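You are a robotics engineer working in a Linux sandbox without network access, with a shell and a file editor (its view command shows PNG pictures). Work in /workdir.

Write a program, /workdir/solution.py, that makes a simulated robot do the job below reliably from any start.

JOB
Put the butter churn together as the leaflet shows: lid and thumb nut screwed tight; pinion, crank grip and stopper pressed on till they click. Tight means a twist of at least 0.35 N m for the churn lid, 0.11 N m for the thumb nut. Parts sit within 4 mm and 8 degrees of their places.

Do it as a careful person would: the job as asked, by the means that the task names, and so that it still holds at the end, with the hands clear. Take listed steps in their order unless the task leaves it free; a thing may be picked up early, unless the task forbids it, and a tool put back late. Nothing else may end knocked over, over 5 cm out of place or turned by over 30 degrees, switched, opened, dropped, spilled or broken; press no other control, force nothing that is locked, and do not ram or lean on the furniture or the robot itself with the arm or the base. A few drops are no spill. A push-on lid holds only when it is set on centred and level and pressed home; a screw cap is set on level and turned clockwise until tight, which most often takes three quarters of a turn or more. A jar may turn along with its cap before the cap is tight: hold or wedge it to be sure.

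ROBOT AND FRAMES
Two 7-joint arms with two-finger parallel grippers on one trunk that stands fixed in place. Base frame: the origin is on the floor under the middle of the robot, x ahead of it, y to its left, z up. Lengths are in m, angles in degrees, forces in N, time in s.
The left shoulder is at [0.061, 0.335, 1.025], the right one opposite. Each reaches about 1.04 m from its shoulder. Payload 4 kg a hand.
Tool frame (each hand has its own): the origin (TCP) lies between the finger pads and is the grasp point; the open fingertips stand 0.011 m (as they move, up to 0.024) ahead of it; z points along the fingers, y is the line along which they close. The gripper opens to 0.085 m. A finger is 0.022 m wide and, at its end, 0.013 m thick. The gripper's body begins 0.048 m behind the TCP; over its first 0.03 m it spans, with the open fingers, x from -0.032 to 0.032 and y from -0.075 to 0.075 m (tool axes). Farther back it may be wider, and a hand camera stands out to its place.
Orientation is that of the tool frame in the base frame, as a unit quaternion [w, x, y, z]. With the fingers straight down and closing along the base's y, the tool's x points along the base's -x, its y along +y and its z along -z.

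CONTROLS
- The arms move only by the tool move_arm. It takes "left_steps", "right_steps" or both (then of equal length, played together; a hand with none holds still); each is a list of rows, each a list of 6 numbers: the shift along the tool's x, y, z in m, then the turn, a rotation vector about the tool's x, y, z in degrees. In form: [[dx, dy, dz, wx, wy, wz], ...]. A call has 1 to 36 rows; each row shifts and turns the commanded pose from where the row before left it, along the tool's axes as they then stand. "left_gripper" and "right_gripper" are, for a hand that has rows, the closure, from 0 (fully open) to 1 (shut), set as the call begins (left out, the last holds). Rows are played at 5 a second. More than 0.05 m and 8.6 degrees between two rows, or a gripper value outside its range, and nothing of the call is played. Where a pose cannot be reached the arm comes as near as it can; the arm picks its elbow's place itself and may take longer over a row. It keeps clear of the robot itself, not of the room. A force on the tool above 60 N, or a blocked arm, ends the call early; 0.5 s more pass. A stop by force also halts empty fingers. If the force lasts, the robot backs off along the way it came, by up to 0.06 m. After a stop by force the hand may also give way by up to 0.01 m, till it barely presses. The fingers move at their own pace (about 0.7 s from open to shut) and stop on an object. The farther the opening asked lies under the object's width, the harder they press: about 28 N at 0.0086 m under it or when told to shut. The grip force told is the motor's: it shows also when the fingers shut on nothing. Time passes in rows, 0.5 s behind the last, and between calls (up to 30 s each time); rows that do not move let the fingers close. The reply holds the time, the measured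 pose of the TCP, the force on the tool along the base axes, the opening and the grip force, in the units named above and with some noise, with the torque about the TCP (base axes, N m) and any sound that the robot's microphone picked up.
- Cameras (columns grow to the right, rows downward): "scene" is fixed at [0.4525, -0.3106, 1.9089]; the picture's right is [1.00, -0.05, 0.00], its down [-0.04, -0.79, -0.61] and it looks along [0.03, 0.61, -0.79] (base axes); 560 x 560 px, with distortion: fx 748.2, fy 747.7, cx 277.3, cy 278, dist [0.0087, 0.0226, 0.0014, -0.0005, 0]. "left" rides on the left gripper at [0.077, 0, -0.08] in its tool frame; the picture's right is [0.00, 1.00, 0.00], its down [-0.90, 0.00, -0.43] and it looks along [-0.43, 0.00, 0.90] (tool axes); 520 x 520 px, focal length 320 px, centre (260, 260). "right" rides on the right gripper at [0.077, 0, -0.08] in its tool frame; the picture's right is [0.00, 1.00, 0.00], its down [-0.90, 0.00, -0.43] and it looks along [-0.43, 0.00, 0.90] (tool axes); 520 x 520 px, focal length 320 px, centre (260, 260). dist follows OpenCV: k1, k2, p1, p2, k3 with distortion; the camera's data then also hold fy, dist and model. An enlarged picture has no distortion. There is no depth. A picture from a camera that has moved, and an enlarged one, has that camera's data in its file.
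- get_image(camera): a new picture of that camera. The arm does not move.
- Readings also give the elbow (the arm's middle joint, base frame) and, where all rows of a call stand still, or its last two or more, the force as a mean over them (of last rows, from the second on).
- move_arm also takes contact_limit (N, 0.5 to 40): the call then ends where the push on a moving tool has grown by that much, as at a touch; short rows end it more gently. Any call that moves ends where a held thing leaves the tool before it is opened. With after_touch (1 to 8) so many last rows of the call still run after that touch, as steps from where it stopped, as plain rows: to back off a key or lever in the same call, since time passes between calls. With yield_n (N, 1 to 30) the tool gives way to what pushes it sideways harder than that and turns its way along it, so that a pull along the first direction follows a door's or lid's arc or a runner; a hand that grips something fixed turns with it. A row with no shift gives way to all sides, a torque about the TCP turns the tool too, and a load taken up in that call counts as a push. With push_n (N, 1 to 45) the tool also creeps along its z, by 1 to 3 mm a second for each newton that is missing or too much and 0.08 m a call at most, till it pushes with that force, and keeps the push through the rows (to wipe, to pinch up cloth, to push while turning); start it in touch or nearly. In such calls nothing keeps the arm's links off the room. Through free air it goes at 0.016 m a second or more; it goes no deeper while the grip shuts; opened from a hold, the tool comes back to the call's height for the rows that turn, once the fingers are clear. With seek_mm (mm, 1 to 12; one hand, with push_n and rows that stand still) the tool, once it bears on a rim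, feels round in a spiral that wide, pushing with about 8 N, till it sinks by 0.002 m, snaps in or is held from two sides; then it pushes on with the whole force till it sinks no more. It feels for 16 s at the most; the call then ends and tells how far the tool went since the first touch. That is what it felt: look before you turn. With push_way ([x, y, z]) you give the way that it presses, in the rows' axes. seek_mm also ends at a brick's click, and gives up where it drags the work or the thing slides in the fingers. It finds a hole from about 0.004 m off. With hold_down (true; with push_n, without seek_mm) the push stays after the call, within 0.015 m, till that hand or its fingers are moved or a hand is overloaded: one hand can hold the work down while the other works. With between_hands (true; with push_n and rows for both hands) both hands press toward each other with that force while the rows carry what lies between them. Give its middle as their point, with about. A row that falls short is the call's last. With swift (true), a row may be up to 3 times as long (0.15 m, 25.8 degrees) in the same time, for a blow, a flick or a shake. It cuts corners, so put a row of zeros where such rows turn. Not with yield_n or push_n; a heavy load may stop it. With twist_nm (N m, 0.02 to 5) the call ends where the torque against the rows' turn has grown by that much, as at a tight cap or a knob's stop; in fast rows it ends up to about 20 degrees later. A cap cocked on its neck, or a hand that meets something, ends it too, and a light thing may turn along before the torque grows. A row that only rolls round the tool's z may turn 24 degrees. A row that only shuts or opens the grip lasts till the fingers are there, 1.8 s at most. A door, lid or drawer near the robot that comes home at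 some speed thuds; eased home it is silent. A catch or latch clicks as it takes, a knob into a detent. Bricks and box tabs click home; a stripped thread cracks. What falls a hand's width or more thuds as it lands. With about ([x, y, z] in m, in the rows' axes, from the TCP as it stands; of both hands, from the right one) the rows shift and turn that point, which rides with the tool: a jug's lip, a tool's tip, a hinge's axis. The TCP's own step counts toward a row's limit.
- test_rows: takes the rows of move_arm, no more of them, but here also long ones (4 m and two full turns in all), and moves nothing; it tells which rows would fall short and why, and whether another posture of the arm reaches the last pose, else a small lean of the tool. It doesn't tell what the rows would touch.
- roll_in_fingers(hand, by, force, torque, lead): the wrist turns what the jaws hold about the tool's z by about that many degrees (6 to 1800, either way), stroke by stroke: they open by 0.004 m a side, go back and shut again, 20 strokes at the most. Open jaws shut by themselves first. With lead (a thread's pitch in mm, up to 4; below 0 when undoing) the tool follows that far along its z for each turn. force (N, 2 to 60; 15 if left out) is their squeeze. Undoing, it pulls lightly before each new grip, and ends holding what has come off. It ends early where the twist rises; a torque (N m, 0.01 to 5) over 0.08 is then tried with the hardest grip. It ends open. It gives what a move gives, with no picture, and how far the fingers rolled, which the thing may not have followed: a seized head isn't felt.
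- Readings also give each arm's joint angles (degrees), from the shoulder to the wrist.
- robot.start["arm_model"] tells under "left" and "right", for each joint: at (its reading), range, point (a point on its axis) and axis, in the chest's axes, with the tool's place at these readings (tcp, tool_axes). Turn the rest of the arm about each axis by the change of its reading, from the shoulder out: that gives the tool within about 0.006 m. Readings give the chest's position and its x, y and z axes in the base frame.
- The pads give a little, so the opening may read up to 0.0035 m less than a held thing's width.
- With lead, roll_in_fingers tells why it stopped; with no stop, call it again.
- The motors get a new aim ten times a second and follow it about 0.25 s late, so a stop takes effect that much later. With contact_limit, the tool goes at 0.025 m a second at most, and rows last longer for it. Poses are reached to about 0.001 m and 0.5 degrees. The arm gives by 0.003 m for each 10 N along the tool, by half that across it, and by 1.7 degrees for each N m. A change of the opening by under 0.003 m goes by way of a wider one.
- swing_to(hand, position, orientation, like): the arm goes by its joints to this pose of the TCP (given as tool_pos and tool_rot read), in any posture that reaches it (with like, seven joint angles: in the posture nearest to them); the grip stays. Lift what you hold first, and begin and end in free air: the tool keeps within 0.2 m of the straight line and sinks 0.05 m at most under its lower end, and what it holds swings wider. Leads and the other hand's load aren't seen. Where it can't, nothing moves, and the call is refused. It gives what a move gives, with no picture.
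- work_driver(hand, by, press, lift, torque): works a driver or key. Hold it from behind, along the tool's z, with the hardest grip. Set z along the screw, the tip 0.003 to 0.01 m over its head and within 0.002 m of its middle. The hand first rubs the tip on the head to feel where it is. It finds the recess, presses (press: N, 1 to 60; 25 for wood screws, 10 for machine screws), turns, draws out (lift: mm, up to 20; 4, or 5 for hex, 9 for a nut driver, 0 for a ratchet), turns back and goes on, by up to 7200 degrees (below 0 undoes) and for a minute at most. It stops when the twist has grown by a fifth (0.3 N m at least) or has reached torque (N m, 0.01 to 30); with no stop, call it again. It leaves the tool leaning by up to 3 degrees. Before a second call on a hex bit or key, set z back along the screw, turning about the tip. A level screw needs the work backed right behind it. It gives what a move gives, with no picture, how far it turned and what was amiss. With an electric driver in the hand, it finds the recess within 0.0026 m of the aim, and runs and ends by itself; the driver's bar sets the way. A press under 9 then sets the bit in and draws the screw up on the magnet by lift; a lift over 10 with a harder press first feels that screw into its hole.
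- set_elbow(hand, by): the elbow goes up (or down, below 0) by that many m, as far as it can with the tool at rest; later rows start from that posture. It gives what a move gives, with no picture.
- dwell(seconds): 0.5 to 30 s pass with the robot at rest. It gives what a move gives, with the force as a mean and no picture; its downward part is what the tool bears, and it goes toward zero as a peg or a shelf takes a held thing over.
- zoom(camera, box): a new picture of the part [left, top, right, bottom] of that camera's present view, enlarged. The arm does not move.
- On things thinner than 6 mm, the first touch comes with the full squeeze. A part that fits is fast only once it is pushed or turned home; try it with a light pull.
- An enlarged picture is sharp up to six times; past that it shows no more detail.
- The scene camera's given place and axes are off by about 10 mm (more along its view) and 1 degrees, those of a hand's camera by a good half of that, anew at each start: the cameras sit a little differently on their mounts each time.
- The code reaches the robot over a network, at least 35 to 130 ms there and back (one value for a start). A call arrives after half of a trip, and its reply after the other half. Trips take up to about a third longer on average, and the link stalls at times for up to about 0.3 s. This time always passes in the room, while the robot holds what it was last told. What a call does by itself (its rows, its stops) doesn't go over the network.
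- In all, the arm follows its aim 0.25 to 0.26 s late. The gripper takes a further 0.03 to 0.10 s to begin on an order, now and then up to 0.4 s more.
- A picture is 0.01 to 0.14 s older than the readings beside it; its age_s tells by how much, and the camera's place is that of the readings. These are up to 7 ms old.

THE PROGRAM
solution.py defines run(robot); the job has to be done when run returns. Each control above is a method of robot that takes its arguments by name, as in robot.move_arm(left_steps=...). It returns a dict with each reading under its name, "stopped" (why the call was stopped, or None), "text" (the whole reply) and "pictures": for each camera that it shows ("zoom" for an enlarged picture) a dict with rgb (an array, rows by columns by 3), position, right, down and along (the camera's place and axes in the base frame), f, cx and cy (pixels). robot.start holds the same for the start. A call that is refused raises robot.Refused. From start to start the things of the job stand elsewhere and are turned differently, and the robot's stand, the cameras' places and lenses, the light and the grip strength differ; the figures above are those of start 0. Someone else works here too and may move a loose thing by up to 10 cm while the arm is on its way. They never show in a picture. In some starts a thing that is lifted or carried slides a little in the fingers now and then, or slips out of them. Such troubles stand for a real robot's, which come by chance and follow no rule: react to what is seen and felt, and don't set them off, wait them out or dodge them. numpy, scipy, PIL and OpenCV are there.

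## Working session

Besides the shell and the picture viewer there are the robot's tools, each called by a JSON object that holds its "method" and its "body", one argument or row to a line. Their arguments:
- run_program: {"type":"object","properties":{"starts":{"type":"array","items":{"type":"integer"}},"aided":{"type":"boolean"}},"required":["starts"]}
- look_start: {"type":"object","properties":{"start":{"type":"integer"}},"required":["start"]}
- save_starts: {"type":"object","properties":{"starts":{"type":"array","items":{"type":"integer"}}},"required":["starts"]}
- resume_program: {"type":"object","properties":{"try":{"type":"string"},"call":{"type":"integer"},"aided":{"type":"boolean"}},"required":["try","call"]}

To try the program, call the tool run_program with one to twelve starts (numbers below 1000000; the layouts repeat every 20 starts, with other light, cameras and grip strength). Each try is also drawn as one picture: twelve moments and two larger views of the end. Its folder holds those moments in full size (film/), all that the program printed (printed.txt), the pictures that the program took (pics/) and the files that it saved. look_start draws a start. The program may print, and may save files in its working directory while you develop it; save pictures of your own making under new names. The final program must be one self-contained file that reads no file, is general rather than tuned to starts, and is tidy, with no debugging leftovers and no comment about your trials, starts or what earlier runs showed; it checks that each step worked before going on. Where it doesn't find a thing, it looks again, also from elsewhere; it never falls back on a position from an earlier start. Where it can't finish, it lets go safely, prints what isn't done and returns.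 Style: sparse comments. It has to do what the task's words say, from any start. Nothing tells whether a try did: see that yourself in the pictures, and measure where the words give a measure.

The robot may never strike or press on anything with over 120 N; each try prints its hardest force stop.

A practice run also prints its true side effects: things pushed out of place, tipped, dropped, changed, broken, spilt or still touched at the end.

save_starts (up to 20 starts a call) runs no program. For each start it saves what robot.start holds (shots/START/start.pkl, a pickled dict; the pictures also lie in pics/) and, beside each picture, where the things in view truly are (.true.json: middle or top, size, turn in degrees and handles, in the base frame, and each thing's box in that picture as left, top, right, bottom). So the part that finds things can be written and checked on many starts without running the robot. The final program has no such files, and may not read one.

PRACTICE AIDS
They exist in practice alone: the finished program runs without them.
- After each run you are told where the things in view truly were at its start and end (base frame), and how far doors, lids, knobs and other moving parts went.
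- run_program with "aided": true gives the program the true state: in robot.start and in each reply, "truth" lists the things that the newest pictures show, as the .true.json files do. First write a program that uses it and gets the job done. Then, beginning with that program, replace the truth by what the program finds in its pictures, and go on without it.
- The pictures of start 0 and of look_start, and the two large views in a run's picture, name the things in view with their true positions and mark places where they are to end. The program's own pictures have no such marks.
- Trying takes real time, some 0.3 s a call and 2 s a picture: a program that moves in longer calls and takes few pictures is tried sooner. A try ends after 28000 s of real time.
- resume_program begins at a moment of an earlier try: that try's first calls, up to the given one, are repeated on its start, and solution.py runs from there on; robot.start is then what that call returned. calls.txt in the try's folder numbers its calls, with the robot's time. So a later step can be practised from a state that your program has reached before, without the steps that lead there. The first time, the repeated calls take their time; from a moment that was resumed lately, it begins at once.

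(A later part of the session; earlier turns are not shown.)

{"method": "run_program", "body": {
  "starts": [290,291,292,293,294,295,296]
}}

```text
start 290: the program ran to its end; ended at 674 s after 339 calls; force stops 0; side effects: none; picture: runs/088_start290/film.png
truly, at the start (base frame, m): churn jar middle [0.562, 0.515, 0.802], turned -22.0 degrees; churn dasher middle [0.382, 0.588, 0.829], turned 64.0 degrees; shaft bush middle [0.425, 0.47, 0.75], turned 60.0 degrees; drive gear middle [0.287, 0.715, 0.752], turned 40.0 degrees; churn crank middle [0.471, 0.373, 0.756], turned -35.0 degrees; churn lid middle [0.687, 0.361, 0.782], turned -20.0 degrees; pinion gear middle [0.312, 0.634, 0.75], turned 38.0 degrees; thumb nut middle [0.654, 0.244, 0.751], turned 68.0 degrees; crank grip middle [0.618, 0.206, 0.762], turned 23.0 degrees; stopper middle [0.479, 0.684, 0.754], turned 15.0 degrees; dasher block middle [0.382, 0.588, 0.754], turned 64.0 degrees
truly, at the end (base frame, m): churn jar middle [0.567, 0.517, 0.802], turned -28.0 degrees; churn dasher middle [0.591, 0.504, 0.828], turned 32.0 degrees; shaft bush middle [0.591, 0.505, 0.883], turned 38.0 degrees; drive gear middle [0.623, 0.489, 0.906], turned -7.0 degrees; churn crank middle [0.65, 0.475, 0.934], turned -26.0 degrees; churn lid middle [0.59, 0.504, 0.896], turned -26.0 degrees; pinion gear middle [0.591, 0.504, 0.904], turned -22.0 degrees; thumb nut middle [0.623, 0.489, 0.942], turned 25.0 degrees; crank grip middle [0.678, 0.462, 0.951], turned 48.0 degrees; stopper middle [0.56, 0.519, 0.885], turned -12.0 degrees; dasher block middle [0.382, 0.588, 0.754], turned 64.0 degrees
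The churn is put together.

start 291: the program ran to its end; ended at 622 s after 297 calls; force stops 0; side effects: none; picture: runs/088_start291/film.png
truly, at the start (base frame, m): churn jar middle [0.579, 0.514, 0.802], turned -38.0 degrees; churn dasher middle [0.437, 0.593, 0.829], turned 42.0 degrees; shaft bush middle [0.459, 0.49, 0.75], turned 18.0 degrees; drive gear middle [0.32, 0.637, 0.752], turned 66.0 degrees; churn crank middle [0.465, 0.374, 0.756], turned -42.0 degrees; churn lid middle [0.707, 0.355, 0.782], turned 3.0 degrees; pinion gear middle [0.307, 0.545, 0.75], turned 66.0 degrees; thumb nut middle [0.621, 0.277, 0.751], turned 54.0 degrees; crank grip middle [0.589, 0.205, 0.762], turned 70.0 degrees; stopper middle [0.372, 0.57, 0.754], turned 41.0 degrees; dasher block middle [0.437, 0.593, 0.754], turned 42.0 degrees; churn leaflet middle [0.743, 0.652, 0.873], turned -56.0 degrees
truly, at the end (base frame, m): churn jar middle [0.58, 0.512, 0.802], turned -42.0 degrees; churn dasher middle [0.6, 0.495, 0.828], turned 26.0 degrees; shaft bush middle [0.6, 0.495, 0.883], turned -14.0 degrees; drive gear middle [0.626, 0.47, 0.906], turned 32.0 degrees; churn crank middle [0.648, 0.449, 0.934], turned -43.0 degrees; churn lid middle [0.6, 0.494, 0.896], turned -43.0 degrees; pinion gear middle [0.6, 0.495, 0.904], turned 29.0 degrees; thumb nut middle [0.626, 0.47, 0.942], turned -38.0 degrees; crank grip middle [0.67, 0.428, 0.951], turned 87.0 degrees; stopper middle [0.575, 0.518, 0.885], turned -3.0 degrees; dasher block middle [0.437, 0.593, 0.754], turned 42.0 degrees
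The churn is put together.

start 292: the program ran to its end; ended at 653 s after 325 calls; force stops 0; side effects: none; picture: runs/088_start292/film.png
truly, at the start (base frame, m): churn jar middle [0.483, 0.508, 0.802], turned -36.0 degrees; churn dasher middle [0.451, 0.698, 0.829], turned 68.0 degrees; shaft bush middle [0.349, 0.447, 0.75], turned 69.0 degrees; drive gear middle [0.242, 0.561, 0.752], turned 51.0 degrees; churn crank middle [0.562, 0.341, 0.756], turned -55.0 degrees; churn lid middle [0.698, 0.417, 0.782], turned -35.0 degrees; pinion gear middle [0.309, 0.531, 0.75], turned 9.0 degrees; thumb nut middle [0.642, 0.264, 0.751], turned 31.0 degrees; crank grip middle [0.636, 0.187, 0.762], turned 42.0 degrees; stopper middle [0.369, 0.611, 0.754], turned 44.0 degrees; dasher block middle [0.451, 0.698, 0.754], turned 68.0 degrees; churn leaflet middle [0.674, 0.758, 0.873], turned -50.0 degrees
truly, at the end (base frame, m): churn jar middle [0.485, 0.506, 0.802], turned -40.0 degrees; churn dasher middle [0.506, 0.49, 0.828], turned 42.0 degrees; shaft bush middle [0.506, 0.49, 0.883], turned 58.0 degrees; drive gear middle [0.534, 0.467, 0.906], turned 13.0 degrees; churn crank middle [0.557, 0.447, 0.934], turned -39.0 degrees; churn lid middle [0.506, 0.489, 0.896], turned -39.0 degrees; pinion gear middle [0.506, 0.49, 0.904], turned -50.0 degrees; thumb nut middle [0.534, 0.466, 0.942], turned -76.0 degrees; crank grip middle [0.581, 0.428, 0.951], turned 63.0 degrees; stopper middle [0.479, 0.511, 0.885], turned 5.0 degrees
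The churn is put together.

start 293: the program ran to its end; ended at 721 s after 377 calls; force stops 0; side effects: none; picture: runs/088_start293/film.png
truly, at the start (base frame, m): churn jar middle [0.535, 0.504, 0.802], turned -31.0 degrees; churn dasher middle [0.431, 0.663, 0.829], turned 17.0 degrees; shaft bush middle [0.362, 0.416, 0.75], turned 52.0 degrees; drive gear middle [0.361, 0.601, 0.752], turned 43.0 degrees; churn crank middle [0.446, 0.369, 0.756], turned -50.0 degrees; churn lid middle [0.68, 0.384, 0.782], turned -36.0 degrees; pinion gear middle [0.329, 0.521, 0.75], turned 37.0 degrees; thumb nut middle [0.603, 0.23, 0.751], turned 82.0 degrees; crank grip middle [0.783, 0.247, 0.762], turned 18.0 degrees; stopper middle [0.305, 0.657, 0.754], turned 62.0 degrees; dasher block middle [0.431, 0.663, 0.754], turned 17.0 degrees; churn leaflet middle [0.697, 0.749, 0.873], turned -31.0 degrees
truly, at the end (base frame, m): churn jar middle [0.536, 0.503, 0.802], turned -33.0 degrees; churn dasher middle [0.558, 0.489, 0.828], turned -5.0 degrees; shaft bush middle [0.558, 0.489, 0.883], turned 49.0 degrees; drive gear middle [0.589, 0.47, 0.906], turned 19.0 degrees; churn crank middle [0.614, 0.453, 0.934], turned -34.0 degrees; churn lid middle [0.558, 0.488, 0.896], turned -31.0 degrees; pinion gear middle [0.558, 0.489, 0.904], turned 34.0 degrees; thumb nut middle [0.589, 0.47, 0.942], turned -15.0 degrees; crank grip middle [0.64, 0.436, 0.951], turned 35.0 degrees; stopper middle [0.529, 0.506, 0.885], turned 24.0 degrees; dasher block middle [0.431, 0.663, 0.754], turned 17.0 degrees
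The churn is put together.

start 294: the program ran to its end; ended at 696 s after 368 calls; force stops 0; side effects: none; picture: runs/088_start294/film.png
truly, at the start (base frame, m): churn jar middle [0.538, 0.544, 0.802], turned -23.0 degrees; churn dasher middle [0.403, 0.639, 0.829], turned 50.0 degrees; shaft bush middle [0.389, 0.528, 0.75], turned 39.0 degrees; drive gear middle [0.281, 0.589, 0.752], turned 37.0 degrees; churn crank middle [0.481, 0.319, 0.756], turned -32.0 degrees; churn lid middle [0.691, 0.356, 0.782], turned -23.0 degrees; pinion gear middle [0.432, 0.481, 0.75], turned 23.0 degrees; thumb nut middle [0.562, 0.294, 0.751], turned 55.0 degrees; crank grip middle [0.78, 0.287, 0.762], turned 18.0 degrees; stopper middle [0.285, 0.668, 0.754], turned 50.0 degrees; dasher block middle [0.403, 0.639, 0.754], turned 50.0 degrees; churn leaflet middle [0.8, 0.599, 0.873], turned -37.0 degrees
truly, at the end (base frame, m): churn jar middle [0.54, 0.543, 0.802], turned -25.0 degrees; churn dasher middle [0.564, 0.531, 0.828], turned 34.0 degrees; shaft bush middle [0.564, 0.532, 0.883], turned 46.0 degrees; drive gear middle [0.597, 0.518, 0.906], turned 6.0 degrees; churn crank middle [0.625, 0.506, 0.934], turned -22.0 degrees; churn lid middle [0.564, 0.532, 0.896], turned -23.0 degrees; pinion gear middle [0.564, 0.531, 0.904], turned 43.0 degrees; thumb nut middle [0.597, 0.517, 0.942], turned -45.0 degrees; crank grip middle [0.654, 0.494, 0.951], turned 34.0 degrees; stopper middle [0.533, 0.545, 0.885], turned 14.0 degrees; dasher block middle [0.403, 0.638, 0.754], turned 50.0 degrees
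The churn is put together.

start 295: the program ran to its end; ended at 665 s after 314 calls; force stops 0; side effects: none; picture: runs/088_start295/film.png
truly, at the start (base frame, m): churn jar middle [0.52, 0.503, 0.802], turned -17.0 degrees; churn dasher middle [0.458, 0.659, 0.829], turned 42.0 degrees; shaft bush middle [0.344, 0.557, 0.75], turned 47.0 degrees; drive gear middle [0.372, 0.627, 0.752], turned 52.0 degrees; churn crank middle [0.616, 0.344, 0.756], turned -54.0 degrees; churn lid middle [0.753, 0.417, 0.782], turned 10.0 degrees; pinion gear middle [0.334, 0.457, 0.75], turned 41.0 degrees; thumb nut middle [0.614, 0.239, 0.751], turned 51.0 degrees; crank grip middle [0.739, 0.22, 0.762], turned 27.0 degrees; stopper middle [0.329, 0.685, 0.754], turned 81.0 degrees; dasher block middle [0.458, 0.659, 0.754], turned 42.0 degrees
truly, at the end (base frame, m): churn jar middle [0.522, 0.503, 0.802], turned -20.0 degrees; churn dasher middle [0.547, 0.494, 0.828], turned 21.0 degrees; shaft bush middle [0.547, 0.494, 0.883], turned 25.0 degrees; drive gear middle [0.58, 0.482, 0.906], turned 24.0 degrees; churn crank middle [0.608, 0.469, 0.934], turned -23.0 degrees; churn lid middle [0.547, 0.494, 0.896], turned -22.0 degrees; pinion gear middle [0.547, 0.494, 0.904], turned 24.0 degrees; thumb nut middle [0.58, 0.481, 0.942], turned -44.0 degrees; crank grip middle [0.636, 0.457, 0.951], turned 53.0 degrees; stopper middle [0.515, 0.507, 0.885], turned 60.0 degrees; dasher block middle [0.458, 0.659, 0.754], turned 42.0 degrees
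The churn is put together.

start 296: the program ran to its end; ended at 608 s after 299 calls; force stops 0; side effects: none; picture: runs/088_start296/film.png
truly, at the start (base frame, m): churn jar middle [0.513, 0.526, 0.802], turned -60.0 degrees; churn dasher middle [0.402, 0.619, 0.829], turned 49.0 degrees; shaft bush middle [0.422, 0.459, 0.75], turned 71.0 degrees; drive gear middle [0.283, 0.602, 0.752], turned 24.0 degrees; churn crank middle [0.511, 0.282, 0.756], turned -34.0 degrees; churn lid middle [0.668, 0.368, 0.782], turned -56.0 degrees; pinion gear middle [0.379, 0.423, 0.75], turned 39.0 degrees; thumb nut middle [0.664, 0.237, 0.751], turned 66.0 degrees; crank grip middle [0.638, 0.162, 0.762], turned 82.0 degrees; stopper middle [0.36, 0.702, 0.754], turned 63.0 degrees; dasher block middle [0.402, 0.619, 0.754], turned 49.0 degrees; churn leaflet middle [0.753, 0.753, 0.873], turned -51.0 degrees
truly, at the end (base frame, m): churn jar middle [0.514, 0.523, 0.802], turned -61.0 degrees; churn dasher middle [0.527, 0.5, 0.828], turned 27.0 degrees; shaft bush middle [0.527, 0.5, 0.883], turned 30.0 degrees; drive gear middle [0.544, 0.468, 0.906], turned -25.0 degrees; churn crank middle [0.558, 0.441, 0.934], turned -63.0 degrees; churn lid middle [0.527, 0.5, 0.896], turned -61.0 degrees; pinion gear middle [0.527, 0.5, 0.904], turned 6.0 degrees; thumb nut middle [0.544, 0.468, 0.942], turned -24.0 degrees; crank grip middle [0.572, 0.414, 0.951], turned 110.0 degrees; stopper middle [0.51, 0.53, 0.885], turned -8.0 degrees; dasher block middle [0.402, 0.619, 0.754], turned 49.0 degrees
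The churn is put together.
```

```bash
cd /workdir && rm -rf runs/088*/pics && cmp solution.py dev/final_087.py && grep -n "open(\|truth\|import " solution.py | head -20
```

```text
2:from copy import copy
3:from contextlib import suppress
4:from functools import lru_cache
6:import cv2
7:import numpy as np
8:from scipy.ndimage import gaussian_filter1d
9:from scipy.optimize import least_squares
10:from scipy.spatial.transform import Rotation
```

{"method": "run_program", "body": {
  "starts": [277,278,279,280,281,282]
}}

```text
start 277: the program ran to its end; ended at 608 s after 296 calls; force stops 0; side effects: none; picture: runs/089_start277/film.png
truly, at the start (base frame, m): churn jar middle [0.579, 0.514, 0.802], turned -51.0 degrees; churn dasher middle [0.457, 0.612, 0.829], turned 77.0 degrees; shaft bush middle [0.388, 0.464, 0.75], turned 43.0 degrees; drive gear middle [0.292, 0.626, 0.752], turned 31.0 degrees; churn crank middle [0.444, 0.4, 0.756], turned -39.0 degrees; churn lid middle [0.682, 0.381, 0.782], turned -36.0 degrees; pinion gear middle [0.36, 0.656, 0.75], turned 61.0 degrees; thumb nut middle [0.659, 0.268, 0.751], turned 62.0 degrees; crank grip middle [0.701, 0.159, 0.762], turned 50.0 degrees; stopper middle [0.396, 0.722, 0.754], turned 50.0 degrees; dasher block middle [0.457, 0.612, 0.754], turned 77.0 degrees
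truly, at the end (base frame, m): churn jar middle [0.58, 0.513, 0.802], turned -51.0 degrees; churn dasher middle [0.596, 0.493, 0.828], turned 68.0 degrees; shaft bush middle [0.596, 0.493, 0.883], turned 22.0 degrees; drive gear middle [0.619, 0.465, 0.906], turned -13.0 degrees; churn crank middle [0.639, 0.441, 0.934], turned -51.0 degrees; churn lid middle [0.597, 0.493, 0.896], turned -50.0 degrees; pinion gear middle [0.596, 0.493, 0.904], turned 16.0 degrees; thumb nut middle [0.62, 0.465, 0.942], turned -43.0 degrees; crank grip middle [0.658, 0.418, 0.951], turned 79.0 degrees; stopper middle [0.575, 0.519, 0.885], turned -10.0 degrees; dasher block middle [0.457, 0.612, 0.754], turned 77.0 degrees
The churn is put together.

start 278: the program ran to its end; ended at 629 s after 311 calls; force stops 0; side effects: none; picture: runs/089_start278/film.png
truly, at the start (base frame, m): churn jar middle [0.548, 0.502, 0.802], turned -38.0 degrees; churn dasher middle [0.384, 0.6, 0.829], turned 65.0 degrees; shaft bush middle [0.407, 0.444, 0.75], turned 12.0 degrees; drive gear middle [0.226, 0.617, 0.752], turned 68.0 degrees; churn crank middle [0.483, 0.377, 0.756], turned -32.0 degrees; churn lid middle [0.699, 0.403, 0.782], turned -30.0 degrees; pinion gear middle [0.302, 0.521, 0.75], turned 12.0 degrees; thumb nut middle [0.664, 0.303, 0.751], turned 52.0 degrees; crank grip middle [0.574, 0.263, 0.762], turned 67.0 degrees; stopper middle [0.41, 0.691, 0.754], turned 70.0 degrees; dasher block middle [0.384, 0.6, 0.754], turned 65.0 degrees
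truly, at the end (base frame, m): churn jar middle [0.549, 0.5, 0.802], turned -40.0 degrees; churn dasher middle [0.569, 0.483, 0.828], turned 38.0 degrees; shaft bush middle [0.569, 0.483, 0.883], turned -5.0 degrees; drive gear middle [0.595, 0.459, 0.906], turned 21.0 degrees; churn crank middle [0.618, 0.438, 0.934], turned -43.0 degrees; churn lid middle [0.569, 0.483, 0.896], turned -43.0 degrees; pinion gear middle [0.569, 0.483, 0.904], turned -13.0 degrees; thumb nut middle [0.596, 0.458, 0.942], turned -60.0 degrees; crank grip middle [0.64, 0.417, 0.951], turned 84.0 degrees; stopper middle [0.545, 0.506, 0.885], turned 17.0 degrees; dasher block middle [0.384, 0.6, 0.754], turned 65.0 degrees
The churn is put together.

start 279: the program ran to its end; ended at 619 s after 302 calls; force stops 0; side effects: none; picture: runs/089_start279/film.png
truly, at the start (base frame, m): churn jar middle [0.53, 0.545, 0.802], turned -56.0 degrees; churn dasher middle [0.457, 0.681, 0.829], turned 34.0 degrees; shaft bush middle [0.399, 0.464, 0.75], turned 71.0 degrees; drive gear middle [0.253, 0.634, 0.752], turned 75.0 degrees; churn crank middle [0.512, 0.306, 0.756], turned -54.0 degrees; churn lid middle [0.693, 0.347, 0.782], turned -12.0 degrees; pinion gear middle [0.382, 0.541, 0.75], turned 78.0 degrees; thumb nut middle [0.594, 0.26, 0.751], turned 48.0 degrees; crank grip middle [0.66, 0.181, 0.762], turned 16.0 degrees; stopper middle [0.317, 0.674, 0.754], turned 66.0 degrees; dasher block middle [0.457, 0.681, 0.754], turned 34.0 degrees
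truly, at the end (base frame, m): churn jar middle [0.532, 0.541, 0.802], turned -60.0 degrees; churn dasher middle [0.545, 0.518, 0.828], turned 10.0 degrees; shaft bush middle [0.545, 0.518, 0.883], turned 38.0 degrees; drive gear middle [0.562, 0.487, 0.906], turned 17.0 degrees; churn crank middle [0.577, 0.46, 0.934], turned -61.0 degrees; churn lid middle [0.545, 0.518, 0.896], turned -61.0 degrees; pinion gear middle [0.545, 0.518, 0.904], turned 41.0 degrees; thumb nut middle [0.562, 0.487, 0.942], turned -51.0 degrees; crank grip middle [0.592, 0.433, 0.951], turned 34.0 degrees; stopper middle [0.529, 0.548, 0.885], turned -6.0 degrees
The churn is put together.

start 280: the program ran to its end; ended at 685 s after 333 calls; force stops 0; side effects: none; picture: runs/089_start280/film.png
truly, at the start (base frame, m): churn jar middle [0.559, 0.545, 0.802], turned -41.0 degrees; churn dasher middle [0.431, 0.673, 0.829], turned 10.0 degrees; shaft bush middle [0.323, 0.51, 0.75], turned 50.0 degrees; drive gear middle [0.275, 0.688, 0.752], turned 51.0 degrees; churn crank middle [0.519, 0.332, 0.756], turned -53.0 degrees; churn lid middle [0.679, 0.374, 0.782], turned -22.0 degrees; pinion gear middle [0.406, 0.561, 0.75], turned 73.0 degrees; thumb nut middle [0.602, 0.255, 0.751], turned 55.0 degrees; crank grip middle [0.802, 0.265, 0.762], turned 57.0 degrees; stopper middle [0.377, 0.773, 0.754], turned 35.0 degrees; dasher block middle [0.431, 0.673, 0.754], turned 10.0 degrees
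truly, at the end (base frame, m): churn jar middle [0.558, 0.543, 0.802], turned -46.0 degrees; churn dasher middle [0.577, 0.523, 0.828], turned -39.0 degrees; shaft bush middle [0.577, 0.524, 0.883], turned 33.0 degrees; drive gear middle [0.6, 0.497, 0.906], turned 34.0 degrees; churn crank middle [0.62, 0.473, 0.934], turned -50.0 degrees; churn lid middle [0.576, 0.523, 0.896], turned -49.0 degrees; pinion gear middle [0.577, 0.523, 0.904], turned 43.0 degrees; thumb nut middle [0.6, 0.496, 0.942], turned -41.0 degrees; crank grip middle [0.639, 0.45, 0.951], turned 68.0 degrees; stopper middle [0.554, 0.549, 0.885], turned -23.0 degrees; dasher block middle [0.431, 0.673, 0.754], turned 10.0 degrees
The churn is put together.

start 281: the program ran to its end; ended at 721 s after 354 calls; force stops 0; side effects: none; picture: runs/089_start281/film.png
truly, at the start (base frame, m): churn jar middle [0.516, 0.508, 0.802], turned -27.0 degrees; churn dasher middle [0.478, 0.706, 0.829], turned 63.0 degrees; shaft bush middle [0.437, 0.431, 0.75], turned 46.0 degrees; drive gear middle [0.308, 0.642, 0.752], turned 51.0 degrees; churn crank middle [0.533, 0.284, 0.756], turned -44.0 degrees; churn lid middle [0.701, 0.391, 0.782], turned -45.0 degrees; pinion gear middle [0.339, 0.543, 0.75], turned 77.0 degrees; thumb nut middle [0.651, 0.267, 0.751], turned 40.0 degrees; crank grip middle [0.79, 0.261, 0.762], turned 10.0 degrees; stopper middle [0.451, 0.785, 0.754], turned 11.0 degrees; dasher block middle [0.478, 0.706, 0.754], turned 63.0 degrees; churn leaflet middle [0.769, 0.737, 0.873], turned -41.0 degrees
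truly, at the end (base frame, m): churn jar middle [0.518, 0.506, 0.802], turned -31.0 degrees; churn dasher middle [0.541, 0.493, 0.828], turned 39.0 degrees; shaft bush middle [0.541, 0.493, 0.883], turned -4.0 degrees; drive gear middle [0.572, 0.475, 0.906], turned -24.0 degrees; churn crank middle [0.599, 0.46, 0.934], turned -31.0 degrees; churn lid middle [0.541, 0.492, 0.896], turned -29.0 degrees; pinion gear middle [0.541, 0.493, 0.904], turned 13.0 degrees; thumb nut middle [0.573, 0.475, 0.942], turned -63.0 degrees; crank grip middle [0.625, 0.444, 0.951], turned -41.0 degrees; stopper middle [0.511, 0.509, 0.885], turned -19.0 degrees
The churn is put together.

start 282: the program ran to its end; ended at 805 s after 390 calls; force stops 0; side effects: none; picture: runs/089_start282/film.png
truly, at the start (base frame, m): churn jar middle [0.533, 0.497, 0.802], turned -62.0 degrees; churn dasher middle [0.475, 0.668, 0.829], turned 35.0 degrees; shaft bush middle [0.375, 0.423, 0.75], turned 69.0 degrees; drive gear middle [0.305, 0.639, 0.752], turned 49.0 degrees; churn crank middle [0.527, 0.314, 0.756], turned -18.0 degrees; churn lid middle [0.735, 0.368, 0.782], turned -18.0 degrees; pinion gear middle [0.352, 0.524, 0.75], turned 44.0 degrees; thumb nut middle [0.601, 0.357, 0.751], turned 57.0 degrees; crank grip middle [0.585, 0.256, 0.762], turned 69.0 degrees; stopper middle [0.275, 0.698, 0.754], turned 52.0 degrees; dasher block middle [0.475, 0.668, 0.754], turned 35.0 degrees
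truly, at the end (base frame, m): churn jar middle [0.554, 0.51, 0.802], turned -89.0 degrees; churn dasher middle [0.555, 0.483, 0.828], turned -20.0 degrees; shaft bush middle [0.555, 0.483, 0.883], turned 13.0 degrees; drive gear middle [0.553, 0.448, 0.906], turned -56.0 degrees; churn crank middle [0.551, 0.417, 0.934], turned -94.0 degrees; churn lid middle [0.555, 0.483, 0.896], turned -92.0 degrees; pinion gear middle [0.555, 0.483, 0.904], turned -26.0 degrees; thumb nut middle [0.553, 0.447, 0.942], turned 132.0 degrees; crank grip middle [0.549, 0.387, 0.951], turned 86.0 degrees; stopper middle [0.556, 0.517, 0.885], turned -58.0 degrees
The churn is put together.
```

```bash
cd /workdir && cmp solution.py dev/final_087.py && echo same && grep -c roll_in runs/089_start282/calls.txt; rm -rf runs/089*/pics
```

```text
same
3
```

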